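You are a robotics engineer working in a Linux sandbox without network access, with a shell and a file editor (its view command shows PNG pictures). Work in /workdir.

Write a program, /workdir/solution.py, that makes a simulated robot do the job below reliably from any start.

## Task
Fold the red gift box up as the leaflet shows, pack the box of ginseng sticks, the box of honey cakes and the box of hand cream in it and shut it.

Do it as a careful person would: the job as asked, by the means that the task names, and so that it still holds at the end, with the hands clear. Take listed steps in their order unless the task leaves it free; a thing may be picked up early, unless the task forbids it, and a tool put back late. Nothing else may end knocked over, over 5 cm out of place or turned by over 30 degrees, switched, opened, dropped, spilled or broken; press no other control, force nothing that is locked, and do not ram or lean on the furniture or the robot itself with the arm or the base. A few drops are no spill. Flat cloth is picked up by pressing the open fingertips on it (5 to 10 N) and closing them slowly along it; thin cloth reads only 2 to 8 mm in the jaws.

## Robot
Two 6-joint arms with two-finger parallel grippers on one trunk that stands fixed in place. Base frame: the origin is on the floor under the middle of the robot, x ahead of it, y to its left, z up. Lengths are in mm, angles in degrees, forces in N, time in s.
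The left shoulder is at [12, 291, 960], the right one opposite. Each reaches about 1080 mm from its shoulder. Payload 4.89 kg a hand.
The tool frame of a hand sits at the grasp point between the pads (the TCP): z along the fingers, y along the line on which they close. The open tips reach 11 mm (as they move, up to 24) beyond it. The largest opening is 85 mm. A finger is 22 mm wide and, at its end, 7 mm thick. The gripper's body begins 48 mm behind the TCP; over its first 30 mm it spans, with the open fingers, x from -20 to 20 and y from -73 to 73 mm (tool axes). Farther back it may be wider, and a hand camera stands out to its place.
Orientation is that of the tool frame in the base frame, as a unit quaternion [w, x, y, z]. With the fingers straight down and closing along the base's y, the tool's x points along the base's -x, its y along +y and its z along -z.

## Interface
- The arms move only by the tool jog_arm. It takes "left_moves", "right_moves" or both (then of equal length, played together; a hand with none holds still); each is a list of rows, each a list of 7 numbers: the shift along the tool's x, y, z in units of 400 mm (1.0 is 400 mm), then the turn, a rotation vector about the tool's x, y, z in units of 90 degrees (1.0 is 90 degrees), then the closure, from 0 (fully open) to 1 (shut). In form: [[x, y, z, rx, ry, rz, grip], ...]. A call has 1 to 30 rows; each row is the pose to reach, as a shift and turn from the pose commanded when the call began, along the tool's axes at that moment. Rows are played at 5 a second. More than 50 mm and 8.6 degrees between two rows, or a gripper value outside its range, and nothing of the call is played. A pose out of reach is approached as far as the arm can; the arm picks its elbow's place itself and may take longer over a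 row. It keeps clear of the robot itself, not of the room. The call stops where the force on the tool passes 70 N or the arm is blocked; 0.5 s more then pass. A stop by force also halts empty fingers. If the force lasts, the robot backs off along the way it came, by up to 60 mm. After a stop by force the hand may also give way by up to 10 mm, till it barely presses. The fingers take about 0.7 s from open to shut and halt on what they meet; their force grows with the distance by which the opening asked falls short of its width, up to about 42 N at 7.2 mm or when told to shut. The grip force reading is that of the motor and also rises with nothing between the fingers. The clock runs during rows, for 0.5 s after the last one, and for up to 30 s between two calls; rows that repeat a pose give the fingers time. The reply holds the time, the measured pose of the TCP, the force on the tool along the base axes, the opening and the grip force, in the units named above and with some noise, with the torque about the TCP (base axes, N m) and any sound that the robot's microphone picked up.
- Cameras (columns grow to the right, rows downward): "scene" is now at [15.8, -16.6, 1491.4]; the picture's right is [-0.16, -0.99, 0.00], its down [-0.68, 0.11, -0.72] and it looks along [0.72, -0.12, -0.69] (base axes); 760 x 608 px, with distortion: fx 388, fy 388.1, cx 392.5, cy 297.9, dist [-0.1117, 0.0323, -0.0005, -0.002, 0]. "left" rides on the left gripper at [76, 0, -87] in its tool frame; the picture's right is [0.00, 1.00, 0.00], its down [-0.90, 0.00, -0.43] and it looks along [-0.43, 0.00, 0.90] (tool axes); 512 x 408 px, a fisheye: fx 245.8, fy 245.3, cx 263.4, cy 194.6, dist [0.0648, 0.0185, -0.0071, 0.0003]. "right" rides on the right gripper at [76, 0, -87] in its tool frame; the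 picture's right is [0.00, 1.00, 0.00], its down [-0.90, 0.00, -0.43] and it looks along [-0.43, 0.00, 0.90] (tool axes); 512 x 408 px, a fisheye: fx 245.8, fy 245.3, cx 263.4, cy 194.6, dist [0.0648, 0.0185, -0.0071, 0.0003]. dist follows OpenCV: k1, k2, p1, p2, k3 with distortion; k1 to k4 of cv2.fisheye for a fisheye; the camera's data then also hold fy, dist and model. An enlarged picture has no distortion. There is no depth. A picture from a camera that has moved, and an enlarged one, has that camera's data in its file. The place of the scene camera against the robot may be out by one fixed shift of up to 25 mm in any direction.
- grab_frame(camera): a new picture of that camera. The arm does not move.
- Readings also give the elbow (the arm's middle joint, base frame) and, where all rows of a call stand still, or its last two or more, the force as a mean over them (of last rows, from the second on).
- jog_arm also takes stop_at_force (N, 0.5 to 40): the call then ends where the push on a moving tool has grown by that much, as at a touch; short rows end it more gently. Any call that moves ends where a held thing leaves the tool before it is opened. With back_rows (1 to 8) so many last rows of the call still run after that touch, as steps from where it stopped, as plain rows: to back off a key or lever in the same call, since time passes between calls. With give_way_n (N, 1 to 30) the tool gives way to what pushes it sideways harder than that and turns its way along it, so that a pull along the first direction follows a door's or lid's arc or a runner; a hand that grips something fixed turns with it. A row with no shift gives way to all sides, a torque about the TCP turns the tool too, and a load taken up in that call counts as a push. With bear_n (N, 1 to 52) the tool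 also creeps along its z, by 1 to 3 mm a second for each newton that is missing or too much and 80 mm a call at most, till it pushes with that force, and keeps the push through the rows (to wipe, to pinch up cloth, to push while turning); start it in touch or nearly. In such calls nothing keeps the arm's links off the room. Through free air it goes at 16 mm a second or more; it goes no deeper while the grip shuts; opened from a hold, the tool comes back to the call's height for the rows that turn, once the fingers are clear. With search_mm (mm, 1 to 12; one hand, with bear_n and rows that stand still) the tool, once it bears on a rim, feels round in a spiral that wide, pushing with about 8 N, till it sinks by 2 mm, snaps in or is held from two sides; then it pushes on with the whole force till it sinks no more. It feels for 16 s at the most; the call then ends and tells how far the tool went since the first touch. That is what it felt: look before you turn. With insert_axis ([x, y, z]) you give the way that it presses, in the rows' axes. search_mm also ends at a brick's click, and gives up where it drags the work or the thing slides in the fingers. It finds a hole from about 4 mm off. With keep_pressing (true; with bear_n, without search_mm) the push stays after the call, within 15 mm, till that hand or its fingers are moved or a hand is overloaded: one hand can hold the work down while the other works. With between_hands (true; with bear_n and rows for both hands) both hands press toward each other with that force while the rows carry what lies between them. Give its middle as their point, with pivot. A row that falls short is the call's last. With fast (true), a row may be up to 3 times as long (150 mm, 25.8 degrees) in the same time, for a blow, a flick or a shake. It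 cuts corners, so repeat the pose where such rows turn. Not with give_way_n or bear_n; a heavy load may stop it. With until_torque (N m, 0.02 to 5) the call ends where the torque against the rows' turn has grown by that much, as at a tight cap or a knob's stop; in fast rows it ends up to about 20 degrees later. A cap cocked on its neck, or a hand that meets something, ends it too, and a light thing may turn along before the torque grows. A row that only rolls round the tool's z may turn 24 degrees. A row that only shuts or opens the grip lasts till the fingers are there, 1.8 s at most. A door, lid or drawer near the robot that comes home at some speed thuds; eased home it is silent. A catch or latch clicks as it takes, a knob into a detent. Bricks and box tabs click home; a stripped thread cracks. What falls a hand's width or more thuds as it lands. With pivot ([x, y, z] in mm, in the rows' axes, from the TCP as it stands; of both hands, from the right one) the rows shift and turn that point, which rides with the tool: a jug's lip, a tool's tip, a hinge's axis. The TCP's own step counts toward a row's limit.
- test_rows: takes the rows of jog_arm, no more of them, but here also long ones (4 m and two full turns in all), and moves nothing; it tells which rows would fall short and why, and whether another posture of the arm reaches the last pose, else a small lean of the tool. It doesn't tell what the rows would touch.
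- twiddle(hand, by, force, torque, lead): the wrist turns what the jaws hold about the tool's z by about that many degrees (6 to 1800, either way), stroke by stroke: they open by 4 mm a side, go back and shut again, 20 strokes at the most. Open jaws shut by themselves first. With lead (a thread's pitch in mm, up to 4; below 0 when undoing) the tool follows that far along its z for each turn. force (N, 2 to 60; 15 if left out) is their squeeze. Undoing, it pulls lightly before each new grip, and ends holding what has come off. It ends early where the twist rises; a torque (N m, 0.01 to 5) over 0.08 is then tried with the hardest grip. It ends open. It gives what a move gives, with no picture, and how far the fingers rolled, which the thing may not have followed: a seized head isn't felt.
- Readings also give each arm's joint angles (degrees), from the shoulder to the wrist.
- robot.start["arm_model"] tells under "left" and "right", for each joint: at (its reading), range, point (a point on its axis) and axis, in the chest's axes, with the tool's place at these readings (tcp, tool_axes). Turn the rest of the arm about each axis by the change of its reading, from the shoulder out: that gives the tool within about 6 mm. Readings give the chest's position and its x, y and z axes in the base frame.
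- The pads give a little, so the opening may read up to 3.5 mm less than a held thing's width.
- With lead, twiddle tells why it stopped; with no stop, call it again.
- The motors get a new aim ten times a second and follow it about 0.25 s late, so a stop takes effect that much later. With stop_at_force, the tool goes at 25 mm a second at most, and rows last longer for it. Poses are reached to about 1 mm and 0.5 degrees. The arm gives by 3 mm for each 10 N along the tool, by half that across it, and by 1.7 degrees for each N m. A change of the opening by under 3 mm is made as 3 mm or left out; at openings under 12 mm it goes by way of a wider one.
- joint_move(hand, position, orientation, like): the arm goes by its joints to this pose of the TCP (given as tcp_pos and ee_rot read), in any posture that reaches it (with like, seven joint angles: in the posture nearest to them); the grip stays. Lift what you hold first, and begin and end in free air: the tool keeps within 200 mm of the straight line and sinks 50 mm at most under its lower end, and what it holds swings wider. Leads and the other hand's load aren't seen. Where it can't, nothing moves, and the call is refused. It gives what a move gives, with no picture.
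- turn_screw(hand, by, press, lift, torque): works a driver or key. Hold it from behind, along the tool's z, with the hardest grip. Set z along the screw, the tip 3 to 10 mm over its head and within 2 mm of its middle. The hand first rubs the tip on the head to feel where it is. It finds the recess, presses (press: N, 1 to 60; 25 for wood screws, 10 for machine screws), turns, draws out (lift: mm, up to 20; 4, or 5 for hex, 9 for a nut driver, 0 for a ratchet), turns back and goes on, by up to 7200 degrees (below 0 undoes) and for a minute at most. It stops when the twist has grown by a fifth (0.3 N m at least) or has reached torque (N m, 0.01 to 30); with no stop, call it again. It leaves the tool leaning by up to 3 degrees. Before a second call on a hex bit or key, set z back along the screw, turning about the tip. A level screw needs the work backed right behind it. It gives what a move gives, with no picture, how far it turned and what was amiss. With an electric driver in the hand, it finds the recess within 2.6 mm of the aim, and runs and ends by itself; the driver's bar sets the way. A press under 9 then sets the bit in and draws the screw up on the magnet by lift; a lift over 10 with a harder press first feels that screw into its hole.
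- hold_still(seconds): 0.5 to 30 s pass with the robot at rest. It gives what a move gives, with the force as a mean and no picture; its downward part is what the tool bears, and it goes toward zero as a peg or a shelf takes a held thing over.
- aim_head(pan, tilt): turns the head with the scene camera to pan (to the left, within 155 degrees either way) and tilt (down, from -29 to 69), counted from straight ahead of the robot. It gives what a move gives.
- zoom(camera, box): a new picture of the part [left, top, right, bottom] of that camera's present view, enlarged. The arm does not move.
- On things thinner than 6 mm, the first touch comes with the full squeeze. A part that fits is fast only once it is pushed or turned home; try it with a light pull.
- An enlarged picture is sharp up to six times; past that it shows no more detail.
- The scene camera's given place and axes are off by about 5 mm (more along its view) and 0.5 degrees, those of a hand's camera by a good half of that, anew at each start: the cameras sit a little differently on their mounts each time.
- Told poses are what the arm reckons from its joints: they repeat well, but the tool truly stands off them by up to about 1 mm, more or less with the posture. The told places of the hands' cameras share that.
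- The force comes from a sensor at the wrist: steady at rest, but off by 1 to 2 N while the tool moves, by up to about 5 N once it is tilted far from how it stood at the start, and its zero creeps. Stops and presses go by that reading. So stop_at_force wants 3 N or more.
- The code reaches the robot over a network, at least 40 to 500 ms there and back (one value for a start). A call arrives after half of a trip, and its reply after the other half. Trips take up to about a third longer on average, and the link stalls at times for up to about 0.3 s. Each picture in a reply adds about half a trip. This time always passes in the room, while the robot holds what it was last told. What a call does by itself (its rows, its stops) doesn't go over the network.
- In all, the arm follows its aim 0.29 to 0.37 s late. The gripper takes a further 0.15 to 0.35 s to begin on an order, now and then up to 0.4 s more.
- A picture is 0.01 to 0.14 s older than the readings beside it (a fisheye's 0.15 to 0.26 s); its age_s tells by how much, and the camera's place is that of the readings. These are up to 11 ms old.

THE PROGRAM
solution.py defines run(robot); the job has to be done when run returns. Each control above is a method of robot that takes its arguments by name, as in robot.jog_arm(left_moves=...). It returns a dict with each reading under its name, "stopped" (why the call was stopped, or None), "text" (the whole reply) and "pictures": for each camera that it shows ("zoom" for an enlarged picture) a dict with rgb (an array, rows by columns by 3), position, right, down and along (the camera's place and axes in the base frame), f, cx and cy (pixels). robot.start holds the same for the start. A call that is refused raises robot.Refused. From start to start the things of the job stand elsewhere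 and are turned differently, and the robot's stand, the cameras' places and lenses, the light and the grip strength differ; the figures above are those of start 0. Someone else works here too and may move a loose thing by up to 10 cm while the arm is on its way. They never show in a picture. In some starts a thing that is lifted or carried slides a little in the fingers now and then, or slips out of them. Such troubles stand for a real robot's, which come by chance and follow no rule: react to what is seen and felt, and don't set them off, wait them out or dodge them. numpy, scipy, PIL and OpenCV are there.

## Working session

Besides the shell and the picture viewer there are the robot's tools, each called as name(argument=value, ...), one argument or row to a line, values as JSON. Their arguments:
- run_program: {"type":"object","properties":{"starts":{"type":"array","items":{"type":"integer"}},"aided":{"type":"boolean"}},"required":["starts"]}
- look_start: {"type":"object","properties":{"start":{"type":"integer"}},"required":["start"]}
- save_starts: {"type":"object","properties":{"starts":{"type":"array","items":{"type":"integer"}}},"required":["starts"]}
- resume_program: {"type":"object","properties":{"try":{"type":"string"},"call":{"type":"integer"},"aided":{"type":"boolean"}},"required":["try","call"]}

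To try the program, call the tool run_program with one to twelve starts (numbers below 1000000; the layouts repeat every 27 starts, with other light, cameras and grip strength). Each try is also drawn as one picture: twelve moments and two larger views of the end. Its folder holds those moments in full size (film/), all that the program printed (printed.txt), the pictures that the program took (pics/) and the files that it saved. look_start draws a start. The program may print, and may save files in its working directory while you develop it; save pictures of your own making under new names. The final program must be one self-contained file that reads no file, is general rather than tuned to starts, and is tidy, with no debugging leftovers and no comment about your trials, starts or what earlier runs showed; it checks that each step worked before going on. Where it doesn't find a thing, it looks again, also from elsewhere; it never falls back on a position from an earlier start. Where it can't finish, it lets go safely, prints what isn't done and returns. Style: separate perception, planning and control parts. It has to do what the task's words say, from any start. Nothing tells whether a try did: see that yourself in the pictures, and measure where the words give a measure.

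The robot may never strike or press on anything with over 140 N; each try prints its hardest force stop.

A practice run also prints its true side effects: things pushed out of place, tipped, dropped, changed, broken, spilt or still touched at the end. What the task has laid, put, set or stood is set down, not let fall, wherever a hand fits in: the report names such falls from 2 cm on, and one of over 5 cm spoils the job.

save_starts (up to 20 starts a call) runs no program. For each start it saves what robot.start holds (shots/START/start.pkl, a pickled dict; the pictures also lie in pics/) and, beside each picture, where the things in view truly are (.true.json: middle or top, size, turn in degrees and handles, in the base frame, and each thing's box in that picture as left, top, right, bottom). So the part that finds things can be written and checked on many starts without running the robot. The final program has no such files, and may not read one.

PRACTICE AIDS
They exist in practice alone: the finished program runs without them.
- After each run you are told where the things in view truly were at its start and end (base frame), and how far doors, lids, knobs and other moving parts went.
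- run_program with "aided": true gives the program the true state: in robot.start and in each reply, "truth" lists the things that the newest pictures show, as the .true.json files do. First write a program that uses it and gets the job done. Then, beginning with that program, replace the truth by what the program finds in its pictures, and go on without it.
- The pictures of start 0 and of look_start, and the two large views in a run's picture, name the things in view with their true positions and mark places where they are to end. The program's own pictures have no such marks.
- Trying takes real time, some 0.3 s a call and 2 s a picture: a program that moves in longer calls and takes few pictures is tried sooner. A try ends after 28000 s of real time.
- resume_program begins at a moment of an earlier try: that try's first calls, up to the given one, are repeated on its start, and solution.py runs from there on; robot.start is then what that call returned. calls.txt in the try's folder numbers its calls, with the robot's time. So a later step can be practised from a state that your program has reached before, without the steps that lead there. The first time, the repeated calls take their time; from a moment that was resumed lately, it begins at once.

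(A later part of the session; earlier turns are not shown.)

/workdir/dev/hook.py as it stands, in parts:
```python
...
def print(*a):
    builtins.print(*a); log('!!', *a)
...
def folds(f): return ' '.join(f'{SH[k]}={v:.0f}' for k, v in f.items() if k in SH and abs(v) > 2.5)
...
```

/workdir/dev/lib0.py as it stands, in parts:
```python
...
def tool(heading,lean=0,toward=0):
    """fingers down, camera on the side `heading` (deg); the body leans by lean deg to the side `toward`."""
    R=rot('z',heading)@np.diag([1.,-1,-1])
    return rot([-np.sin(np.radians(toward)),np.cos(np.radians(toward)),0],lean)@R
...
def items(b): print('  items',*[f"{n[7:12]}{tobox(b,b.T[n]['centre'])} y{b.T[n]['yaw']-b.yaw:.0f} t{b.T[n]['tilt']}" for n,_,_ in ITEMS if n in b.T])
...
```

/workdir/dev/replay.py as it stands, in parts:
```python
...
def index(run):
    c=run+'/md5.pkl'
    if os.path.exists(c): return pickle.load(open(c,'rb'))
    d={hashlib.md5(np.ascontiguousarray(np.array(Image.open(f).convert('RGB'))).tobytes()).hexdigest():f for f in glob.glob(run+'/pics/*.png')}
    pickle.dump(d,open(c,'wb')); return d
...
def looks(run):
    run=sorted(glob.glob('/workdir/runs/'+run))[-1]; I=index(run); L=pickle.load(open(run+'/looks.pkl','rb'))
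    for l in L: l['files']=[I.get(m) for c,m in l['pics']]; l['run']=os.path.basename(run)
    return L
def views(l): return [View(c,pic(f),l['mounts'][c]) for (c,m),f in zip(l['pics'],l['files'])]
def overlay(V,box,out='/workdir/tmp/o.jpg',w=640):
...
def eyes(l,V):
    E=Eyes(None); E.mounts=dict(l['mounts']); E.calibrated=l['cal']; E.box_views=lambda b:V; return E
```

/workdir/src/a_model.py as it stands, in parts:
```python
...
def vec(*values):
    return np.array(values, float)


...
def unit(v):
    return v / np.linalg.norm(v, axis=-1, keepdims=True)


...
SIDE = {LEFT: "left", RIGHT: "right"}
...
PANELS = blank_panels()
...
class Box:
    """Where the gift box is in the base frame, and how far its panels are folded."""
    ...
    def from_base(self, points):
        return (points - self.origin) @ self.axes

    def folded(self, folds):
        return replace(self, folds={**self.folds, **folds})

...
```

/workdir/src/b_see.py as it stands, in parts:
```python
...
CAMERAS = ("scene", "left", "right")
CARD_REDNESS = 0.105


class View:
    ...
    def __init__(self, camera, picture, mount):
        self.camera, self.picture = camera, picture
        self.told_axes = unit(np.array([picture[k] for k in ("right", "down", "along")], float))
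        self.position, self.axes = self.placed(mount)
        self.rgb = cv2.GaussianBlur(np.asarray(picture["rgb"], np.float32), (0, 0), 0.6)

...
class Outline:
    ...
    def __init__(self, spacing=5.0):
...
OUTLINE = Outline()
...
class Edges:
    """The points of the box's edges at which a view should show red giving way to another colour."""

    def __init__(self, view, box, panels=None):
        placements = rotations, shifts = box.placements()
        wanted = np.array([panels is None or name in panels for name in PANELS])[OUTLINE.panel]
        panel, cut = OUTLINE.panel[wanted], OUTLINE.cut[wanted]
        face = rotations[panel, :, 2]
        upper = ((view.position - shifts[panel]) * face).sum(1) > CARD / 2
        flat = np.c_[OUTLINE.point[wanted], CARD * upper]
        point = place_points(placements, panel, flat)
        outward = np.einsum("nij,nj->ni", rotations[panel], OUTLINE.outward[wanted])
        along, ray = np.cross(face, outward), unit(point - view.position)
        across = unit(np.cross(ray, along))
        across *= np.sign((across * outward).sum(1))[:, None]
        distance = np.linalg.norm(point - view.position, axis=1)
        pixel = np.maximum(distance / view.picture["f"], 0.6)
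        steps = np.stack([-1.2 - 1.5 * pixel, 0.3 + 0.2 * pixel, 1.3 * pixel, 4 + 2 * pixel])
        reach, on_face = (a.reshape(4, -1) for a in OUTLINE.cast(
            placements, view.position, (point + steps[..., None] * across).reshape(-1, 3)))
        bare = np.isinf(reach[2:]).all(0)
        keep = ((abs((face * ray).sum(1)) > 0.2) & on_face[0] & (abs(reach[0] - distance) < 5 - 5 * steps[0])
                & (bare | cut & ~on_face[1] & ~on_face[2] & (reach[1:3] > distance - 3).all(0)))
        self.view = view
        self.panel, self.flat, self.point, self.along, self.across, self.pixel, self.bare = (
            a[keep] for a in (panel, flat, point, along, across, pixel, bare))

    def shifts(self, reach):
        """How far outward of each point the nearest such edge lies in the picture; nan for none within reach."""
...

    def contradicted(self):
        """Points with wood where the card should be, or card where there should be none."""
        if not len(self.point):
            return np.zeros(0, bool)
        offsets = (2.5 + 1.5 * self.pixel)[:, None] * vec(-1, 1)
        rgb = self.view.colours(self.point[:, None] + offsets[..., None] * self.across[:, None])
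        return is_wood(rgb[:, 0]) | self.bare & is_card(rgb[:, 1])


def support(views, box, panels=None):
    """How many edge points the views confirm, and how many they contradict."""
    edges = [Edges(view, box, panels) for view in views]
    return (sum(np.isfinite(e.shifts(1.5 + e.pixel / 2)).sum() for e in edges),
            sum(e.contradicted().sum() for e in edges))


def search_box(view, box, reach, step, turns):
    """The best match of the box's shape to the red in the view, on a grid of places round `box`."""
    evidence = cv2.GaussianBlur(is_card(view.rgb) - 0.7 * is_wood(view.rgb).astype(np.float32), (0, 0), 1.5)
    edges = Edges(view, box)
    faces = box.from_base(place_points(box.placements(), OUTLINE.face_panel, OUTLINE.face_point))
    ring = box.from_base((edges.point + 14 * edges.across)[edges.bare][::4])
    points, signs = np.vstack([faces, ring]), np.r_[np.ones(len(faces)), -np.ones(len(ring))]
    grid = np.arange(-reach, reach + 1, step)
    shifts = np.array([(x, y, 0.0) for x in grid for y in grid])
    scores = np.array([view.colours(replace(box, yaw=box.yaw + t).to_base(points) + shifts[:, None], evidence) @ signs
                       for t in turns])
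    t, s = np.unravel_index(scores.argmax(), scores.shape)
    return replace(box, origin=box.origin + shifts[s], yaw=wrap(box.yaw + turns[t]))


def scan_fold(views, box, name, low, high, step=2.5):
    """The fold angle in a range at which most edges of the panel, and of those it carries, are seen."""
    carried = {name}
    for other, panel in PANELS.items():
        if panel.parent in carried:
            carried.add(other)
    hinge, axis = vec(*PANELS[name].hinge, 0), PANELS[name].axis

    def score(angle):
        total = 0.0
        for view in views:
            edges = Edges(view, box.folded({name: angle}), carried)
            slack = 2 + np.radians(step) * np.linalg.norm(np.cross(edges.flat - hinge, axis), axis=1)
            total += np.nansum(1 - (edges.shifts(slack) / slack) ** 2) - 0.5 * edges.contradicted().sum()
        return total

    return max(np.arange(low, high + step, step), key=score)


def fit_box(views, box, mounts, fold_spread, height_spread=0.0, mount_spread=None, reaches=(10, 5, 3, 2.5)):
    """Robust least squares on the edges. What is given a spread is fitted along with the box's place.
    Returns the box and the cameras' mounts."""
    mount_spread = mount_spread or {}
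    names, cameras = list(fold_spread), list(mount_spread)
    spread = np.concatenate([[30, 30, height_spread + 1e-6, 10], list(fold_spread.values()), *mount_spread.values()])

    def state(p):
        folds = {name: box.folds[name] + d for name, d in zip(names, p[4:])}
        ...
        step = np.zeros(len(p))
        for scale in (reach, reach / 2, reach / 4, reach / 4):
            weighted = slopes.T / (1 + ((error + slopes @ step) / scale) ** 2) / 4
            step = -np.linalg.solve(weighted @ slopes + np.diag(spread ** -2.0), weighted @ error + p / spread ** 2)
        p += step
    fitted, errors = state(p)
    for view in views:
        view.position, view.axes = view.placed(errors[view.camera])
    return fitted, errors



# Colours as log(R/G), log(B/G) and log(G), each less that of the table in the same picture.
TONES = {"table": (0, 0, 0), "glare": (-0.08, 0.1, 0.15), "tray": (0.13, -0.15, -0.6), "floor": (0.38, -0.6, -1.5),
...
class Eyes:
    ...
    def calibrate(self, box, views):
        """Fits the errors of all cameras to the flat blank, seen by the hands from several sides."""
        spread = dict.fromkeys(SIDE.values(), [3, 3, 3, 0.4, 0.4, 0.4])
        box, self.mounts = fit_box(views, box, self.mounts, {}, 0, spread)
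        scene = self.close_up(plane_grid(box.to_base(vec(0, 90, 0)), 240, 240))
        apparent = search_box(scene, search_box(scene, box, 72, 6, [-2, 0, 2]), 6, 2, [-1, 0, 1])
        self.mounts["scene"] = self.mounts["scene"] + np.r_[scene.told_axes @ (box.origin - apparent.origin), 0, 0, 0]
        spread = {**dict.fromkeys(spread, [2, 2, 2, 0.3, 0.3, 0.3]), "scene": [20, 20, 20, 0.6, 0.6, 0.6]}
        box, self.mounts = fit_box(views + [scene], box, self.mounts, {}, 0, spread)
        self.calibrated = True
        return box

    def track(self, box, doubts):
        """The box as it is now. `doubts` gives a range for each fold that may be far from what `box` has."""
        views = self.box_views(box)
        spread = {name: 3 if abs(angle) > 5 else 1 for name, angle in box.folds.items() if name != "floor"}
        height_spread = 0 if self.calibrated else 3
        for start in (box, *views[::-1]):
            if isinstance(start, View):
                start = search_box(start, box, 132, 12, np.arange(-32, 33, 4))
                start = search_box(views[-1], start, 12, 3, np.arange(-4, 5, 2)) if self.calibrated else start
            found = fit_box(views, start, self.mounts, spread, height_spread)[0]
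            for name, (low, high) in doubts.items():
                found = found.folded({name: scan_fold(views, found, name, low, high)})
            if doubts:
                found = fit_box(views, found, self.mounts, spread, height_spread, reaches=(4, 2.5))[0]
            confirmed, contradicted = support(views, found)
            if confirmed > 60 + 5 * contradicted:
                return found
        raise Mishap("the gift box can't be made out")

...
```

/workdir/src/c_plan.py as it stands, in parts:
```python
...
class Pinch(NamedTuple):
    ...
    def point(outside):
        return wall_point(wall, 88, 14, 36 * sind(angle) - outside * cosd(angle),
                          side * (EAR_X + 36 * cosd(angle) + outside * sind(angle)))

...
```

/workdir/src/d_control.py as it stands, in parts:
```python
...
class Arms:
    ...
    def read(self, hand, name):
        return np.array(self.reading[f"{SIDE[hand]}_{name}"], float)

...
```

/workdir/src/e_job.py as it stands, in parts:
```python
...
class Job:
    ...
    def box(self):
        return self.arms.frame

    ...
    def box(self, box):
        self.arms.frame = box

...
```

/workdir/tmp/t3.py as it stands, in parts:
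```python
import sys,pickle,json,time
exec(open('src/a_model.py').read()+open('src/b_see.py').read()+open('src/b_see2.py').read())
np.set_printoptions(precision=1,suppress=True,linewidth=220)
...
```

```bash
cd /workdir; for r in 031 032; do echo $r; grep -E "up100|free|behind| up|flat|down-|squeeze|open|z6[79]|z7" runs/${r}_start0/log.txt | cut -c1-260; done; grep -E "flat|down-" runs/025_start0/log.txt runs/030_start0/log.txt | cut -c1-260
```

```text
031
#16 up45 l tip[-174.    -2.1  102.3] F[-0.7 -0.8 -0.2] gap36.4 | B=90 F=90 lbe=87 lfe=86 li=16 lw=1 lo=36 lt=8 rbe=86 rfe=89 box[0. 0. 1.] y0 t0 
#17 up100 l tip[-60.3  -1.2 132.9] F[-1.7 -0.1  0.7] gap36.4 | B=90 F=89 li=16 lw=1 lo=90 lt=10 rbe=86 rfe=89 box[0. 0. 1.] y0 t0 
#19 free l tip[-230.5   -2.7  131. ] F[ 0.4 -0.1  0.2] gap36.0 | B=89 F=89 li=9 lw=1 lt=2 rbe=86 rfe=89 rw=3 box[0. 0. 1.] y0 t0 
#20 behind l tip[-228.     1.7   49.8] F[-0.3 -0.5  0.8] gap70.0 | B=89 F=89 lfe=86 li=9 lo=42 lt=2 rbe=86 rfe=89 rw=3 box[0. 0. 1.] y0 t0 
#21 up l tip[-116.5    1.4  104. ] F[-1.4 -0.2  0.5] gap70.0 | B=89 F=89 lbe=90 lfe=90 li=13 lw=1 lo=90 lt=6 rbe=86 rfe=89 box[0. 0. 1.] y0 t0 
#22 flat l tip[-69.6   0.9  72.4] F[-0.1  0.1  2.3] gap64.0 | F=89 lbe=90 lfe=90 li=24 lw=1 lo=90 lt=63 rbe=86 rfe=89 box[0. 0. 1.] y0 t0 
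#24 down-30 l tip[-71.7   0.4  47. ] F[-0.2  0.6  1.9] gap57.2 | B=89 F=89 lbe=90 lfe=90 li=23 lw=1 lo=90 lt=93 rbe=86 rfe=89 box[0. 0. 1.] y0 t0 
#25 down-51 l tip[-78.1   0.2  35.2] F[-0.5  0.2  2.8] gap42.8 | B=89 F=89 lbe=90 lfe=90 li=40 lw=1 lo=90 lt=99 rbe=86 rfe=89 box[0. 0. 1.] y0 t0 
#26 down-72 l tip[-87.    0.   26.3] F[-0.5  0.6  2.9] gap26.0 | B=89 F=89 lbe=90 lfe=90 li=62 lw=1 lo=90 lt=99 rbe=86 rfe=89 box[0. 0. 1.] y0 t0 
#27 down-90 l tip[-88.3  -0.3  26. ] F[14.4  0.6  8.2] gap24.0 | B=89 F=89 lbe=90 lfe=90 li=69 lw=1 lo=89 lt=95 rbe=86 rfe=89 box[0. 0. 1.] y0 t0 
#29 squeeze l tip[-95.8  -0.1  27.3] F[-5.2 -2.2 10.2] gap9.6 | B=89 F=89 lbe=90 lfe=90 li=109 lw=1 lo=90 lt=71 rbe=85 rfe=89 box[-1.  0.  1.] y0 t0 
#34 open l tip[-94.3  -0.3  13.5] F[-0.5  0.1  0.3] gap30.4 | B=89 F=89 lbe=90 lfe=90 li=99 lw=1 lo=90 lt=81 rbe=85 rfe=89 box[-1.  0.  1.] y0 t0 
032
#16 up45 r tip[174.   -1.  102.6] F[-0.8 -1.1 -0.8] gap36.0 | B=89 F=89 lbe=90 lfe=90 li=86 lw=1 lo=90 lt=94 ri=7 rw=3 ro=39 rt=8 box[0. 0. 3.] y0 t1 
#17 up100 r tip[ 59.7  -1.3 132.6] F[ 1.5 -0.5  0.6] gap36.0 | B=89 F=89 lbe=90 lfe=90 li=86 lo=90 lt=94 ri=11 rw=3 ro=90 rt=14 box[0. 0. 3.] y0 t1 
#19 free r tip[229.9  -1.3 131.7] F[-1.5 -1.1  0.3] gap36.0 | B=89 F=89 lbe=90 lfe=90 li=86 lw=1 lo=90 lt=94 ri=1 rw=3 rt=1 box[0. 0. 1.] y0 t0 
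#20 behind r tip[228.1   2.8  50.6] F[-1.8 -0.6  0.3] gap70.0 | B=89 F=89 lbe=90 lfe=90 li=86 lw=1 lo=90 lt=94 rbe=86 ri=1 ro=42 rt=1 box[0. 0. 2.] y0 t0 
#21 up r tip[116.4   2.3 104. ] F[ 0.4 -0.2  0. ] gap69.6 | F=89 lbe=90 lfe=90 li=86 lo=90 lt=94 rbe=90 rfe=90 ri=8 rw=3 ro=90 rt=9 box[0. 0. 2.] y0 t0 
#22 flat r tip[69.2  0.9 71.2] F[-1.1 -0.1  0.8] gap64.0 | F=89 lbe=90 lfe=90 li=86 lo=90 lt=94 rbe=90 rfe=90 ri=13 rw=3 ro=90 rt=76 box[0. 0. 1.] y0 t0 
#24 down-30 r tip[71.8  0.3 46.9] F[-1.1 -1.5  1.7] gap57.6 | lbe=90 lfe=90 li=86 lo=90 lt=94 rbe=90 rfe=90 ri=16 rw=3 ro=90 rt=100 box[0. 0. 1.] y0 t0 
#25 down-51 r tip[77.6  0.1 34.1] F[-1.  -0.2  2. ] gap43.2 | F=89 lbe=90 lfe=90 li=86 lo=90 lt=94 rbe=90 rfe=90 ri=39 ro=90 rt=100 box[0. 0. 1.] y0 t0 
#26 down-72 r tip[85.9  0.5 24.7] F[-1.1 -1.1  0.7] gap27.2 | F=89 lbe=90 lfe=90 li=86 lo=90 lt=94 rbe=90 rfe=90 ri=61 ro=90 rt=99 box[0. 0. 2.] y0 t0 stopped in row 7 (right hand): the held thing left the tool; the commanded pose is now the measured one
#27 down-90 r tip[92.8  0.7 26.8] F[-2.9  0.3  6.8] gap14.4 | lbe=90 lfe=90 li=86 lo=90 lt=93 rbe=90 rfe=90 ri=103 rw=3 ro=90 rt=72 box[0. 0. 1.] y0 t0 
#29 squeeze r tip[94.3  0.6 26.9] F[-0.7  0.   3.9] gap9.2 | lbe=90 lfe=90 li=86 lo=90 lt=93 rbe=90 rfe=90 ri=110 rw=3 ro=90 rt=70 box[0. 0. 2.] y0 t0 
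#30 open r tip[95.5  0.1 21.2] F[-0.1 -1.4  0.5] gap40.0 | F=89 lbe=90 lfe=90 li=86 lo=90 lt=93 rbe=90 rfe=90 ri=100 ro=90 rt=79 box[0. 0. 2.] y0 t0 
#32 z77 r tip[95.3 -0.1 79.1] F[-0.  -3.  10.3] gap0.0 | lbe=90 lfe=90 li=86 lo=90 lt=93 rbe=90 rfe=90 ri=99 rw=3 ro=90 rt=80 box[-1.  0.  1.] y0 t0  heard: click, click
#33 z75 r tip[95.2 -0.1 79. ] F[-0.6 -3.5 15.1] gap0.0 | lbe=90 lfe=90 li=86 lo=90 lt=93 rbe=90 rfe=90 ri=99 rw=3 ro=90 rt=80 box[-1.  0.  1.] y0 t0 
#34 z73 r tip[95.3 -0.  79. ] F[-0.5 -4.2 17.3] gap0.0 | lbe=90 lfe=90 li=86 lo=90 lt=93 rbe=90 rfe=90 ri=99 rw=3 ro=90 rt=80 box[-1.  0.  1.] y0 t0 
#35 z71 r tip[94.4 -0.3 78.7] F[-0.2 -5.1 21.5] gap0.0 | lbe=90 lfe=90 li=86 lo=90 lt=93 rbe=90 rfe=90 ri=92 rw=3 ro=90 rt=87 box[-1.  0.  1.] y0 t0 
#36 z69 r tip[94.3 -0.3 78.5] F[ 0.4 -5.8 26.1] gap0.0 | lbe=90 lfe=90 li=86 lo=90 lt=93 rbe=90 rfe=90 ri=90 rw=3 ro=90 rt=90 box[-1.  0.  1.] y0 t0 
#37 z67 r tip[94.2 -0.2 78.3] F[ 0.9 -6.6 30. ] gap0.0 | lbe=90 lfe=90 li=86 lo=90 lt=93 rbe=90 rfe=90 ri=89 rw=3 ro=90 rt=92 box[-1.  0.  1.] y0 t0 
runs/025_start0/log.txt:#15 flat l tip[-70.1   1.   72. ] F[-0.2  0.6  2.2] gap64.0 | B=58 F=63 lbe=89 lfe=89 li=75 lo=89 lt=16 rbe=64 rfe=65 box[6.  0.8 1. ] y0 t0 
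runs/025_start0/log.txt:#17 down-30 l tip[-71.8   1.2  47.5] F[-0.1  0.2  2.8] gap57.2 | B=58 F=63 lbe=89 lfe=89 li=108 lo=88 lt=15 rbe=64 rfe=65 box[6.  0.8 1. ] y0 t0 
runs/025_start0/log.txt:#18 down-60 l tip[-74.9   1.6  40. ] F[17.9 -1.7 24.1] gap43.2 | B=59 F=63 lbe=89 lfe=89 li=113 lo=89 lt=23 rbe=64 rfe=65 box[4.  0.9 1. ] y0 t0 
runs/025_start0/log.txt:#19 down-90 l tip[-82.9   2.6  36.3] F[29.3 -4.4 31.7] gap38.8 | B=60 F=63 lbe=89 lfe=89 li=112 lo=89 lt=30 rbe=64 rfe=65 box[-3.   1.1  1. ] y0 t0 
runs/030_start0/log.txt:#103 flat l tip[-69.9   2.   72.1] F[-0.  -0.8  2.2] gap64.0 | B=79 F=82 lbe=93 lfe=90 li=26 lo=90 lt=63 rbe=86 rfe=89 box[0. 0. 1.] y0 t0 
runs/030_start0/log.txt:#105 down-30 l tip[-72.4   1.6  47.4] F[-0.2  0.7  2.4] gap57.2 | B=80 F=82 lbe=93 lfe=89 li=48 lo=89 lt=70 rbe=86 rfe=89 box[0. 0. 1.] y0 t0 
runs/030_start0/log.txt:#106 down-51 l tip[-78.6   1.2  34.5] F[0.2 0.4 2.2] gap43.6 | B=80 F=82 lbe=92 lfe=90 li=75 lo=90 lt=66 rbe=86 rfe=89 box[0. 0. 1.] y0 t0 
runs/030_start0/log.txt:#107 down-72 l tip[-86.2   0.5  25.9] F[0.1 0.2 1. ] gap27.2 | B=80 F=82 lbe=89 lfe=89 li=99 lo=89 lt=62 rbe=86 rfe=89 box[0. 0. 1.] y0 t0 stopped in row 7 (left hand): the held thing left the tool; the commanded pose is now the measure
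runs/030_start0/log.txt:#108 down-90 l tip[-93.2   0.3  24.1] F[2.9 1.2 4.5] gap12.4 | B=80 F=82 lbe=90 lfe=90 li=114 lo=90 lt=62 rbe=86 rfe=89 box[0. 0. 1.] y0 t0 
```

```bash
cd /workdir
python3 - <<'E'
s=open('src/b_see.py').read()
old=s[s.index("def scan_fold("):s.index("def fit_box(")]
new='''def scan_fold(views, box, name, low, high, step=2.5):
    """The fold angle in a range that explains most edges; where the views can't tell, the one that `box` has."""
    carried = {name}
    for other, panel in PANELS.items():
        if panel.parent in carried:
            carried.add(other)
    moves = np.array([panel in carried for panel in PANELS])
    hinge, axis = vec(*PANELS[name].hinge, 0), PANELS[name].axis

    def score(angle):
        total = -0.15 * min(abs(angle - box.folds[name]), 50)
        for view in views:
            edges = Edges(view, box.folded({name: angle}))
            radius = np.linalg.norm(np.cross(edges.flat - hinge, axis), axis=1)
            slack = 2 + np.radians(step) * radius * moves[edges.panel]
            total += np.nansum(1 - (edges.shifts(slack) / slack) ** 2) - 0.5 * edges.contradicted().sum()
        return total

    return max(np.arange(low, high + step, step), key=score)


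'''
s=s.replace(old,new)
s=s.replace('''    def __init__(self, view, box, panels=None):
        placements = rotations, shifts = box.placements()
        wanted = np.array([panels is None or name in panels for name in PANELS])[OUTLINE.panel]
        panel, cut = OUTLINE.panel[wanted], OUTLINE.cut[wanted]
''','''    def __init__(self, view, box):
        placements = rotations, shifts = box.placements()
        panel, cut = OUTLINE.panel, OUTLINE.cut
''').replace("OUTLINE.point[wanted]","OUTLINE.point").replace("OUTLINE.outward[wanted]","OUTLINE.outward")
s=s.replace("def support(views, box, panels=None):","def support(views, box):").replace("Edges(view, box, panels)","Edges(view, box)")
s=s.replace('''        height_spread = 0 if self.calibrated else 3
''','''        unknown = (0, {}) if self.calibrated else (3, HAND_MOUNT_SPREAD)
''').replace("self.mounts, spread, height_spread)[0]","self.mounts, spread, *unknown)[0]").replace("self.mounts, spread, height_spread, reaches","self.mounts, spread, *unknown, reaches")
s=s.replace('''        spread = dict.fromkeys(SIDE.values(), [3, 3, 3, 0.4, 0.4, 0.4])
        box, self.mounts = fit_box(views, box, self.mounts, {}, 0, spread)
''','''        box, self.mounts = fit_box(views, box, self.mounts, {}, 0, HAND_MOUNT_SPREAD)
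''').replace("dict.fromkeys(spread, [2, 2, 2, 0.3, 0.3, 0.3])","dict.fromkeys(SIDE.values(), [2, 2, 2, 0.3, 0.3, 0.3])")
s=s.replace("CARD_REDNESS = 0.105\n","CARD_REDNESS = 0.105\nHAND_MOUNT_SPREAD = dict.fromkeys(SIDE.values(), [3, 3, 5, 0.4, 0.4, 0.4])\n")
s=s.replace("return fitted, errors\n\n\n\n","return fitted, errors\n\n\n")
open('src/b_see.py','w').write(s)
E
cat > tmp/r2.py <<'E'
exec(open('/workdir/dev/replay.py').read())
import time
for run in sys.argv[2:]:
  for l in looks(run):
    if l['kind']!='track': continue
    if sys.argv[1]=='pre' and l['cal']: continue
    if sys.argv[1]=='doubt' and not l['doubts']: continue
    V=views(l); t=Box(*l['truth']) if l['truth'] else None; t0=time.time()
    try: f=eyes(l,V).track(Box(*l['box']),l['doubts'])
    except Mishap: print(run,l['n'],'FAILED'); continue
    print(run[3:],l['n'],f'{time.time()-t0:.1f}s',t and t.from_base(f.origin),t and round(f.yaw-t.yaw,1),[tuple(map(int,support([v],f))) for v in V],[(k,round(f.folds[k]),l['found'] and round(l['found'][2][k]),t and round(t.folds[k])) for k in l['doubts']])
E
python3 tmp/r2.py pre 037_start17 037_start8 038_start0 038_start3 038_start11 | awk 'NR<=40';  python3 tmp/r2.py doubt 038_start3 038_start11 037_start8
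```

```text
_start17 4 0.3s [ 0.9 -0.9  0.8] -0.4 [(142, 0), (158, 0)] []
_start17 7 0.3s [-0.  -0.4  1.2] -0.5 [(96, 0), (84, 0)] []
_start17 26 0.4s [ 0.8 -0.4  0.8] 0.4 [(189, 0), (176, 1)] []
_start17 29 0.3s [-0.2  0.1  1.3] 0.3 [(111, 0), (94, 0)] []
_start17 42 0.3s [-0.7 -0.4  0.2] -0.4 [(275, 0), (277, 0)] []
_start8 4 0.3s [ 1.7  0.3 -0.2] 0.2 [(196, 0), (188, 0)] []
_start8 7 0.2s [ 1.4  0.2 -0.9] 0.2 [(112, 0), (107, 3)] []
_start8 29 0.2s [-0.6  0.2 -0.8] -0.5 [(269, 5), (268, 0)] []
_start0 4 0.9s [-1.3  1.3 -1. ] -0.0 [(183, 0), (191, 0)] []
_start0 7 0.2s [-0.7  3.  -4.4] 0.0 [(95, 0), (91, 0)] []
_start0 28 0.2s [-0.7 -1.1 -1.2] -0.4 [(276, 4), (254, 0)] []
_start0 36 0.3s [-1.2  2.  -1.3] -0.3 [(208, 0), (175, 0)] []
_start0 39 0.5s [-1.7  1.9 -1.9] -0.4 [(114, 0), (90, 0)] []
_start0 54 0.3s [-0.9 -1.7 -1.2] -0.2 [(277, 4), (253, 0)] []
_start0 62 0.3s [-1.9  1.7 -1.3] 0.0 [(199, 0), (209, 0)] []
_start0 65 0.5s [-1.6  2.5 -4. ] 0.1 [(114, 2), (100, 2)] []
_start0 78 0.2s [-0.9 -1.2 -1.2] 0.2 [(278, 6), (254, 0)] []
_start0 86 0.4s [-2.   2.2 -0.9] 0.4 [(198, 0), (204, 0)] []
_start0 89 0.5s [-1.7  3.  -3.7] 0.5 [(117, 0), (99, 2)] []
_start0 102 0.5s [-0.6 -1.9 -1.3] -0.3 [(281, 7), (257, 0)] []
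_start3 4 0.5s [-0.6  0.4  0.1] -0.5 [(87, 1), (172, 0)] []
_start3 7 0.5s [-1.1  0.8  1. ] -0.6 [(84, 0), (81, 0)] []
_start3 26 0.5s [-1.2  0.3  0.1] -0.3 [(187, 0), (173, 0)] []
_start3 29 0.5s [-1.9  1.4 -0.9] -0.4 [(110, 0), (83, 0)] []
_start3 43 0.4s [-0.9 -0.5 -0.6] -0.4 [(263, 7), (274, 3)] []
_start11 4 0.5s [-0.   0.3 -1.2] -0.2 [(186, 0), (180, 0)] []
_start11 7 0.6s [-0.2  0.7 -1.6] -0.3 [(103, 0), (101, 0)] []
_start11 25 1.5s [ 0.1  0.4 -1.5] 0.1 [(185, 0), (181, 0)] []
_start11 28 0.5s [ 0.2  0.9 -1.5] 0.0 [(115, 0), (104, 0)] []
_start11 43 0.5s [-0.8 -3.2 -1.6] -0.3 [(274, 4), (265, 0)] []
_start3 71 1.3s [-1.1  0.7 -0. ] 0.1 [(72, 0), (245, 0), (256, 1)] [('front', 15, 15, 15)]
_start3 97 3.3s [-1.3 -0.5 -0. ] 0.6 [(69, 5), (206, 13), (216, 13)] [('back', 48, 48, 47)]
_start3 116 3.7s [-1.   0.9 -0. ] -0.0 [(66, 1), (163, 16), (301, 12)] [('front', 88, 88, 89)]
_start3 135 2.4s [-0.4  0.7 -0. ] 0.5 [(55, 2), (211, 8), (387, 0)] [('back', 89, 89, 88)]
_start3 142 3.4s [-0.4  1.6 -0. ] -0.3 [(58, 1), (213, 6), (366, 0)] [('right front ear', 85, -2, 149)]
_start3 162 4.9s [-1.4  1.3 -0. ] -0.3 [(58, 0), (212, 6), (368, 0)] [('right front ear', 82, -2, 145)]
_start3 182 5.5s [-0.3  1.4 -0. ] -0.2 [(56, 0), (217, 6), (368, 0)] [('right front ear', 85, -2, 144)]
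_start3 202 6.0s [-0.3  1.2 -0. ] -0.2 [(58, 0), (228, 6), (371, 0)] [('right front ear', 85, 80, 143)]
_start3 209 3.9s [-0.9  1.3 -0. ] -0.2 [(54, 1), (238, 2), (342, 0)] [('right back ear', 88, 88, 151)]
_start3 230 3.4s [-1.2  1.1 -0. ] -0.0 [(111, 4), (61, 3), (266, 0)] [('left front ear', 75, -2, 84)]
_start3 256 3.5s [-1.5  1.1 -0. ] -0.4 [(157, 1), (58, 3), (265, 0)] [('left front ear', 82, 82, 85)]
_start3 263 3.1s [-1.2  1.  -0. ] -0.3 [(189, 6), (46, 2), (243, 0)] [('left back ear', 84, 84, 86)]
_start3 271 1.3s [-1.5  0.6 -0. ] 0.3 [(273, 3), (97, 4), (242, 0)] [('front', 107, 107, 90)]
_start3 286 1.9s [-2.   0.2 -0. ] 0.4 [(186, 6), (96, 5), (189, 1)] [('left outer', 44, 44, 90)]
_start3 299 2.2s [-1.9  1.1 -0. ] 0.4 [(229, 9), (99, 3), (151, 2)] [('left outer', 93, 93, 90)]
_start3 330 1.9s [-1.   1.3 -0. ] 0.3 [(71, 0), (193, 6), (172, 0)] [('right outer', 43, 43, 18)]
_start3 365 4.0s [-0.8  0.9 -0. ] 0.1 [(73, 0), (190, 22), (107, 2)] [('right outer', 84, 51, 50)]
_start11 73 1.9s [ 0.1  0.1 -0.2] -0.4 [(81, 3), (252, 0), (239, 0)] [('front', 15, 15, 16)]
_start11 97 3.5s [ 0.7 -1.5 -0.2] 0.0 [(73, 12), (198, 10), (215, 9)] [('back', 48, 48, 48)]
_start11 116 5.5s [ 0.7 -0.2 -0.2] -0.9 [(69, 2), (138, 10), (306, 4)] [('front', 87, 87, 88)]
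_start11 135 3.8s [ 0.8  0.3 -0.2] -0.2 [(52, 4), (219, 19), (388, 1)] [('back', 90, 90, 89)]
_start11 142 4.9s [ 0.6  0.4 -0.2] 0.1 [(54, 0), (219, 11), (370, 1)] [('right front ear', 87, 87, 148)]
_start11 149 4.2s [ 0.4  0.5 -0.2] 0.1 [(60, 6), (238, 3), (344, 0)] [('right back ear', 86, 86, 148)]
_start11 171 4.8s [ 0.3  0.6 -0.2] 0.1 [(164, 4), (69, 0), (270, 4)] [('left front ear', 85, 81, 88)]
_start11 178 5.3s [ 0.7 -0.5 -0.2] 0.2 [(188, 1), (54, 0), (237, 4)] [('left back ear', 84, 84, 87)]
_start11 186 2.3s [ 0.4 -0.  -0.2] -0.1 [(269, 2), (101, 0), (246, 5)] [('front', 108, 103, 89)]
_start11 198 3.6s [-0.3  0.1 -0.2] -0.1 [(209, 3), (77, 1), (203, 4)] [('left outer', 43, 43, 14)]
_start11 237 3.2s [-0.1 -0.2 -0.2] -0.9 [(197, 22), (107, 2), (149, 8)] [('left outer', 73, 73, 45)]
_start8 58 2.0s [-0.2  0.8  0.2] 0.0 [(83, 0), (251, 0), (235, 0)] [('front', 16, 16, 16)]
_start8 82 2.7s [-0.8  0.5  0.2] 0.4 [(71, 11), (211, 12), (182, 22)] [('back', 49, 49, 48)]
_start8 101 3.0s [-0.   1.5  0.2] 0.4 [(62, 1), (154, 2), (290, 12)] [('front', 87, 87, 88)]
_start8 120 2.4s [0.2 2.  0.2] 0.5 [(52, 1), (210, 7), (380, 1)] [('back', 89, 89, 88)]
_start8 127 3.1s [0.  1.7 0.2] -0.1 [(51, 1), (224, 8), (368, 0)] [('right front ear', 85, 85, 149)]
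_start8 134 3.3s [-0.6  1.3  0. ] -0.2 [(50, 0), (239, 0), (341, 3)] [('right back ear', 88, 88, 150)]
_start8 156 3.4s [-0.6  1.5  0. ] -0.1 [(165, 29), (61, 19), (268, 15)] [('left front ear', 80, 80, 84)]
_start8 163 3.5s [-0.4  1.5  0. ] -0.1 [(185, 29), (50, 17), (239, 15)] [('left back ear', 83, 83, 86)]
_start8 171 2.6s [-0.9  1.4  0. ] 0.5 [(263, 17), (95, 11), (241, 11)] [('front', 110, 110, 88)]
_start8 184 1.8s [-2.   1.3  0. ] 0.6 [(131, 0), (47, 1), (227, 4)] [('left outer', 44, 44, 90)]
```

```bash
cd /workdir; cat > tmp/r1.py <<'E'
exec(open('/workdir/dev/replay.py').read())
L=looks('038_start3'); l=[x for x in L if x['n']==271][0]; V=views(l); b=Box(*l['found']); t=Box(*l['truth'])
for a in range(75,115,3): print(a,[tuple(map(int,support([v],b.folded({'front':a})))) for v in V])
overlay(V,b.folded({'front':90}),'tmp/o1.jpg'); overlay(V,b,'tmp/o2.jpg')
a=cv2.imread('tmp/o1.jpg'); c=cv2.imread('tmp/o2.jpg'); a[512:,640:]=c[512:,:640]; cv2.imwrite('tmp/o.jpg',a)
E
python3 tmp/r1.py
```

```text
75 [(186, 8), (38, 2), (200, 0)]
78 [(205, 3), (40, 2), (200, 0)]
81 [(193, 4), (40, 3), (200, 0)]
84 [(186, 4), (40, 4), (200, 0)]
87 [(188, 4), (52, 3), (200, 0)]
90 [(199, 3), (66, 3), (226, 0)]
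93 [(210, 3), (73, 3), (200, 25)]
96 [(243, 4), (72, 15), (202, 0)]
99 [(262, 3), (71, 3), (202, 0)]
102 [(271, 3), (73, 3), (201, 0)]
105 [(271, 3), (97, 4), (243, 0)]
108 [(275, 3), (97, 4), (242, 0)]
111 [(274, 3), (97, 5), (241, 0)]
114 [(273, 3), (97, 4), (241, 0)]
```

View /workdir/tmp/o.jpg

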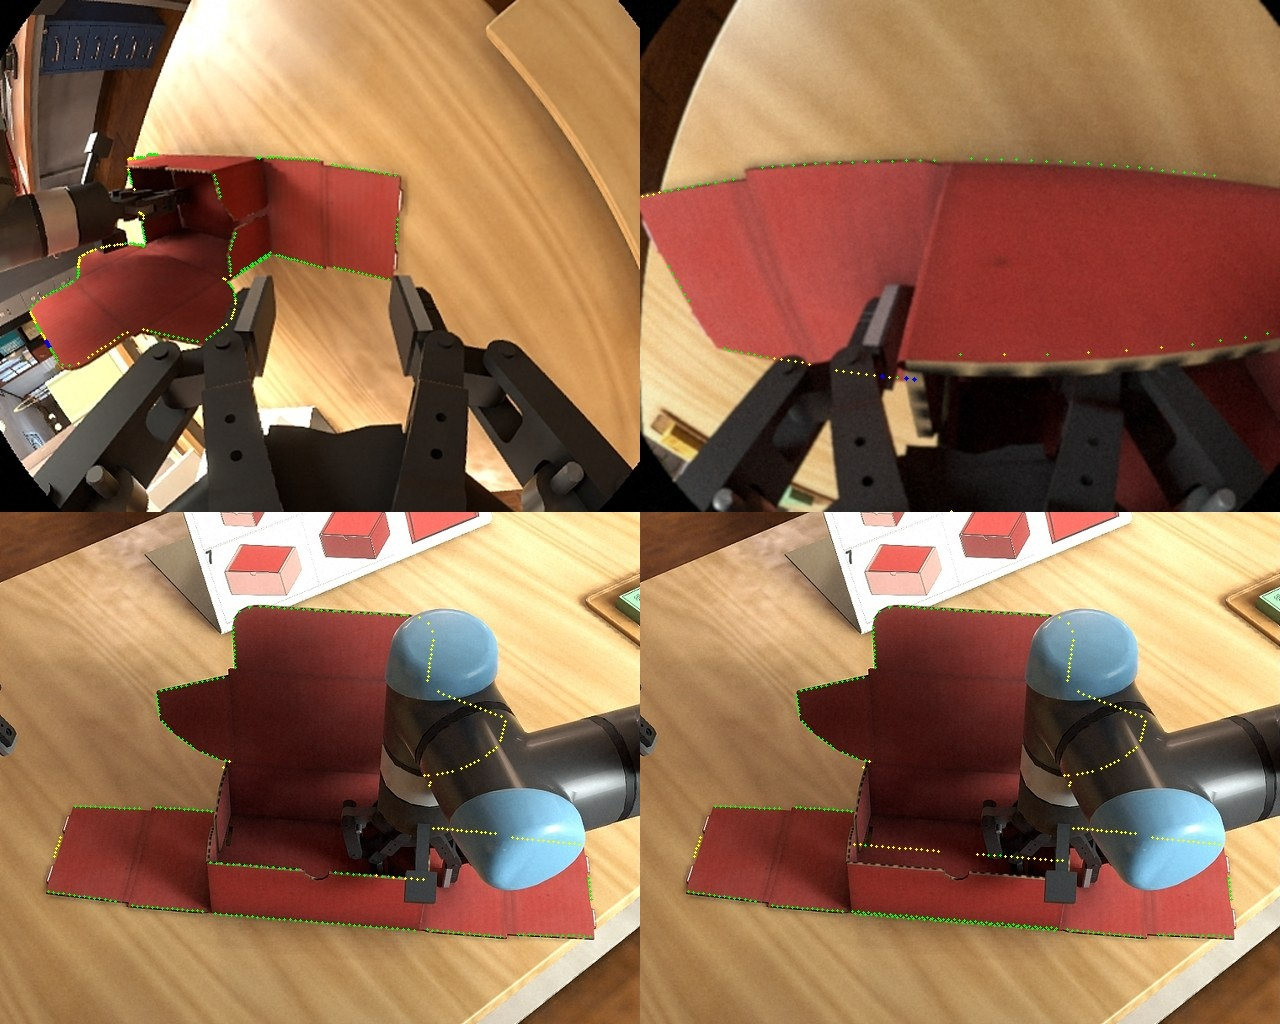

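```bash
cd /workdir; python3 - <<'E'
s=open('src/b_see.py').read()
s=s.replace('''            total += np.nansum(1 - (edges.shifts(slack) / slack) ** 2) - 0.5 * edges.contradicted().sum()
''','''            merit = np.nan_to_num(1 - (edges.shifts(slack) / slack) ** 2) - 0.5 * edges.contradicted()
            total += merit @ edges.weights()
''')
s=s.replace('''    def contradicted(self):''','''    def weights(self):
        """Points that crowd together in the picture share their vote."""
        rays = self.point - self.view.position
        apart = np.sqrt(np.maximum(2 - 2 * unit(rays) @ unit(rays).T, 0)) * np.linalg.norm(rays, axis=1)
        return 1 / np.maximum(1 - apart / 5, 0).sum(0)

    def contradicted(self):''')
s=s.replace("total = -0.15 * min(","total = -0.1 * min(")
open('src/b_see.py','w').write(s)
E
sed -i 's/if sys.argv\[1\]==.doubt. and not l\[.doubts.\]: continue/if sys.argv[1]=="doubt" and not l["doubts"]: continue/' tmp/r2.py
python3 tmp/r2.py doubt 038_start3 038_start11 037_start8 | sed 's/\[(.*)\] \[/[/' | awk '{printf "%s %s %s %s %s %s %s %s| ", $1,$2,$(NF-5),$(NF-4),$(NF-3),$(NF-2),$(NF-1),$NF} NR%3==0{print ""}' | sed "s/[-0-9.]*\] [-0-9.]* \[/[/g"
cat > tmp/r3.py <<'E'
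exec(open('/workdir/dev/replay.py').read())
for run,n,s in [('038_start3',299,'left'),('038_start3',342,'right'),('038_start3',365,'right'),('038_start3',372,'right'),('038_start3',379,'right'),('038_start11',215,'left'),('038_start11',226,'left'),('038_start11',237,'left'),('037_start17',233,'left'),('037_start17',253,'left')]:
    l=[x for x in looks(run) if x['n']==n][0]; V=views(l); t=Box(*l['truth']); b=Box(*l['box']).folded({'front':89,s+' outer':45,s+' strip':45,s+' inner':45})
    try: f=eyes(l,V).track(b,{s+' inner':(-45,135),s+' outer':(20,95)})
    except Mishap: print('failed'); continue
    print(run,n,[round(x.folds[f'{s} {k}']) for x in (f,t) for k in('outer','strip','inner')],support(V,f))
E
python3 tmp/r3.py
```

```text
_start3 71 [('front', 15, 15, 15)]| _start3 97 [('back', 48, 48, 47)]| _start3 116 [('front', 88, 88, 89)]| 
_start3 135 [('back', 89, 89, 88)]| _start3 142 [('right front ear', 85, -2, 149)]| _start3 162 [('right front ear', 85, -2, 145)]| 
_start3 182 [('right front ear', 85, -2, 144)]| _start3 202 [('right front ear', 85, 80, 143)]| _start3 209 [('right back ear', 88, 88, 151)]| 
_start3 230 [('left front ear', 75, -2, 84)]| _start3 256 [('left front ear', 82, 82, 85)]| _start3 263 [('left back ear', 84, 84, 86)]| 
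_start3 271 [('front', 89, 107, 90)]| _start3 286 0.4 [('left outer', 44, 44, 90)]| _start3 299 0.4 [('left outer', 93, 93, 90)]| 
_start3 330 0.3 [('right outer', 43, 43, 18)]| _start3 365 0.1 [('right outer', 84, 51, 50)]| _start11 73 [('front', 15, 15, 16)]| 
_start11 97 [('back', 48, 48, 48)]| _start11 116 [('front', 87, 87, 88)]| _start11 135 [('back', 90, 90, 89)]| 
_start11 142 [('right front ear', 87, 87, 148)]| _start11 149 [('right back ear', 86, 86, 148)]| _start11 171 [('left front ear', 85, 81, 88)]| 
_start11 178 [('left back ear', 84, 84, 87)]| _start11 186 [('front', 88, 103, 89)]| _start11 198 -0.1 [('left outer', 43, 43, 14)]| 
_start11 237 -0.9 [('left outer', 73, 73, 45)]| _start8 58 [('front', 16, 16, 16)]| _start8 82 [('back', 49, 49, 48)]| 
_start8 101 [('front', 87, 87, 88)]| _start8 120 [('back', 89, 89, 88)]| _start8 127 [('right front ear', 85, 85, 149)]| 
_start8 134 [('right back ear', 88, 88, 150)]| _start8 156 [('left front ear', 80, 80, 84)]| _start8 163 [('left back ear', 83, 83, 86)]| 
_start8 171 [('front', 87, 110, 88)]| _start8 184 0.6 [('left outer', 44, 44, 90)]| 038_start3 299 [94, 45, 135, 90, 92, 88] (np.int64(399), np.int64(8))
038_start3 342 [43, 46, -44, 44, 4, 0] (np.int64(403), np.int64(5))
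038_start3 365 [51, 48, 46, 50, 57, 44] (np.int64(291), np.int64(6))
038_start3 372 [52, 48, 46, 50, 57, 36] (np.int64(351), np.int64(7))
038_start3 379 [51, 47, 46, 50, 57, 36] (np.int64(286), np.int64(6))
038_start11 215 [52, 49, 45, 49, 56, 38] (np.int64(447), np.int64(13))
038_start11 226 [52, 49, 45, 49, 56, 38] (np.int64(382), np.int64(8))
038_start11 237 [50, 45, 40, 45, 80, 38] (np.int64(377), np.int64(5))
037_start17 233 [36, 43, 79, 19, 94, -8] (np.int64(361), np.int64(38))
037_start17 253 [40, 44, 87, 18, 94, -8] (np.int64(348), np.int64(36))
```

```bash
cd /workdir; grep -rhoE "as much as was asked.{0,220}" runs/*/log.txt runs/*/printed.txt | awk '{print length($0), $0}' | sort -rn | head -3; grep -rhoE "out of reach, appr.{0,320}" runs/*/log.txt runs/*/printed.txt | awk '{print length($0), $0}' | sort -rn | head -2; cat dev/dry.py | head -70
```

```text
97 as much as was asked; the commanded pose now lies on the row's line, as far along as the tool got
97 as much as was asked; the commanded pose now lies on the row's line, as far along as the tool got
97 as much as was asked; the commanded pose now lies on the row's line, as far along as the tool got
140 out of reach, approached as far as the arm can: row 15 (row 15: joint 3 at its end (1 is at the shoulder); short by 38.0 mm and 2.0 degrees)
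140 out of reach, approached as far as the arm can: row 15 (row 15: joint 3 at its end (1 is at the shoulder); short by 25.0 mm and 6.0 degrees)
import sys,pickle,json,glob
sys.path.insert(0,'dev')
exec(''.join(open(f).read() for f in sorted(glob.glob('src/*.py'))))
import chk,kin
np.set_printoptions(precision=0,suppress=True,linewidth=220)
N=int(sys.argv[1]); VERB=sys.argv[2:] 
st=pickle.load(open(f'shots/{N}/start.pkl','rb')); T={t['name']:t for t in json.load(open(f'shots/{N}/pics/000_scene.true.json'))['things']}
K={h:kin.Kin(st['arm_model'][h]) for h in('left','right')}
SH={'front':'F','back':'B','lid':'L','flap':'T'}
for s in SIDE.values(): SH.update({f'{s} front ear':s[0]+'fe',f'{s} back ear':s[0]+'be',f'{s} wing':s[0]+'w',f'{s} outer':s[0]+'o',f'{s} strip':s[0]+'t',f'{s} inner':s[0]+'i'})
def foot(p,a,q,b):
    t=np.linalg.lstsq(np.stack([a,-b],1),q-p,rcond=None)[0]; return p+a*t[0]
def arm(h,q):
    p,R,P,A=K[h].fk(q); W2=foot(P[4],A[4],P[5],A[5]); W1=foot(P[3],A[3],P[4],A[4]); S=foot(P[0],A[0],P[1],A[1])
    n=A[3]*np.sign(A[3]@(W1-S)); Fe=W1-n*127; E=P[2]+n*((Fe-P[2])@n); u=(W2-W1)/100
    seg=[(p-R[:,2]*150,W2-R[:,2]*20,42),(W1-u*20,W2,42),(Fe-n*20,W1,42),(E,Fe,42),(E,E-n*0+n*130,60)]
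    return np.array([(*(a+(b-a)*t),r) for a,b,r in seg for t in np.linspace(0,1,8)])
class Robot:
    start=st; n=0; t=0
    def __init__(s):
        s.q={h:K[h].at.copy() for h in K}; s.p={h:(np.array(st[h+'_tcp_pos']),Rotation.from_quat(np.roll(st[h+'_ee_rot'],-1)).as_matrix(),85.) for h in K}
    def reply(s):
        r=dict(stopped=None,text='heard: click')
        for h,(p,R,g) in s.p.items():
            r[h+'_tcp_pos']=p; r[h+'_ee_rot']=np.roll(Rotation.from_matrix(R).as_quat(),1); low=(p+R[:,2]*tip_reach(g))[2]-11*abs(R[2,0])-(g/2+7)*abs(R[2,1])-725-(3 if job.held and SIDE[job.held.hand]==h else 0)
            r[h+'_contact_force']=vec(0,0,3.4*max(0,-low)); r[h+'_finger_gap']=g+7 if g in(46,44,34) or abs(g-round(g))<1e-6 and round(g) in(46,44,34) and h=='right' else 9.6 if g<1 else g
        return r
    def hold_still(s,seconds): s.t+=seconds; return s.reply()
    def jog_arm(s,stop_at_force=None,**m):
        s.n+=1; fr=sys._getframe(1)
        while fr.f_code.co_name in('go','go_together','wait','set_gap'): fr=fr.f_back
        tag=f'{fr.f_code.co_name}:{fr.f_lineno-fr.f_code.co_firstlineno}'; p0=dict(s.p); n=len(next(iter(m.values()))); assert n<=30; s.t+=n*.2+.5
        best={}; pair=999; err=0; box=job.box; A={SH[k]:v for k,v in box.folds.items() if k in SH}
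        for i in range(n):
            for k,rows in m.items():
                h=k[:-6]; r=np.array(rows[i]); p,R,_=p0[h]; p1=p+R@r[:3]*400; R1=R@Rotation.from_rotvec(r[3:6]*90,degrees=True).as_matrix()
                assert np.linalg.norm(p1-s.p[h][0])<50 and np.degrees(Rotation.from_matrix(s.p[h][1].T@R1).magnitude())<8.6 and 0<=r[6]<=1
                s.p[h]=(p1,R1,85*(1-r[6])); s.q[h],e=K[h].ik(p1,R1,s.q[h],40); err=max(err,e)
                if VERB and (tag.split(':')[0] in VERB or VERB==['all']):
                    for d,part,pn in chk.clear(box.from_base(p1),box.axes.T@R1,s.p[h][2],A,skip=('table',))[:6]:
                        if pn!='table' and d<best.get(pn,(12,))[0]: best[pn]=(d,part,i)
            if i%2==0 or i==n-1:
                F=[np.vstack([arm(h,s.q[h]),np.pad(np.vstack(list(chk.gripper(s.p[h][2]).values()))[::5]@s.p[h][1].T+s.p[h][0],((0,0),(0,1)))]) for h in K]
                pair=min(pair,(np.linalg.norm(F[0][:,None,:3]-F[1][:,:3],axis=2)-F[0][:,None,3]-F[1][:,3]).min())
        if err>1 or pair<25 or best: print(' ',s.n,tag,list(m),f'rows{n}',f'IKERR{err:.0f} {s.q}' if err>1 else '',f'pair{pair:.0f}' if pair<25 else '',*[f'{pn}-{v[1]}:{v[0]:.0f}@{v[2]}' for pn,v in best.items()])
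        return s.reply()
Eyes.find_blank=lambda s,e:(Box(vec(*T['red gift box']['centre'][:2],725),T['red gift box']['yaw']),View('scene',st['pictures']['scene'],np.zeros(6)))
Eyes.aim=lambda s,p:None; Eyes.track=lambda s,b,d:b; Eyes.box_views=lambda s,b:[]; Eyes.calibrate=lambda s,b,v:b; Eyes.sees_in_box=lambda *a:True
SP={g.name:Spot(vec(*T[g.name]['centre'][:2],746),T[g.name]['yaw']) for g in GOODS}
Eyes.spot_from_head=lambda s,g,m,r:SP[g.name]; Eyes.spot_from_hand=lambda s,h,g,m:SP[g.name]
_bn=Job.bring_nearer
def bn(s,g): print('  fetch',g[3:]); _bn(s,g); SP[g.good.name]=s.vacated
Job.bring_nearer=bn
def boe(s,hand,pose_at,force,out):
    s.go(hand,pose_at(0,-8).moved(z=100)); s.land({hand:pose_at(0,-8)},3.5); s.go(hand,pose_at(0,force/1.6)); return force/1.6
Arms.bear_on_edge=boe
robot=Robot(); job=Job(robot)
import os
only=os.environ.get('ONLY')
for k,(name,step) in enumerate(job.steps()):
    if only and str(k) not in only.split(','): continue
    if not only: print(k,name,robot.n,f'{robot.t:.0f}s')
    assert job.attempt(name,step)
```

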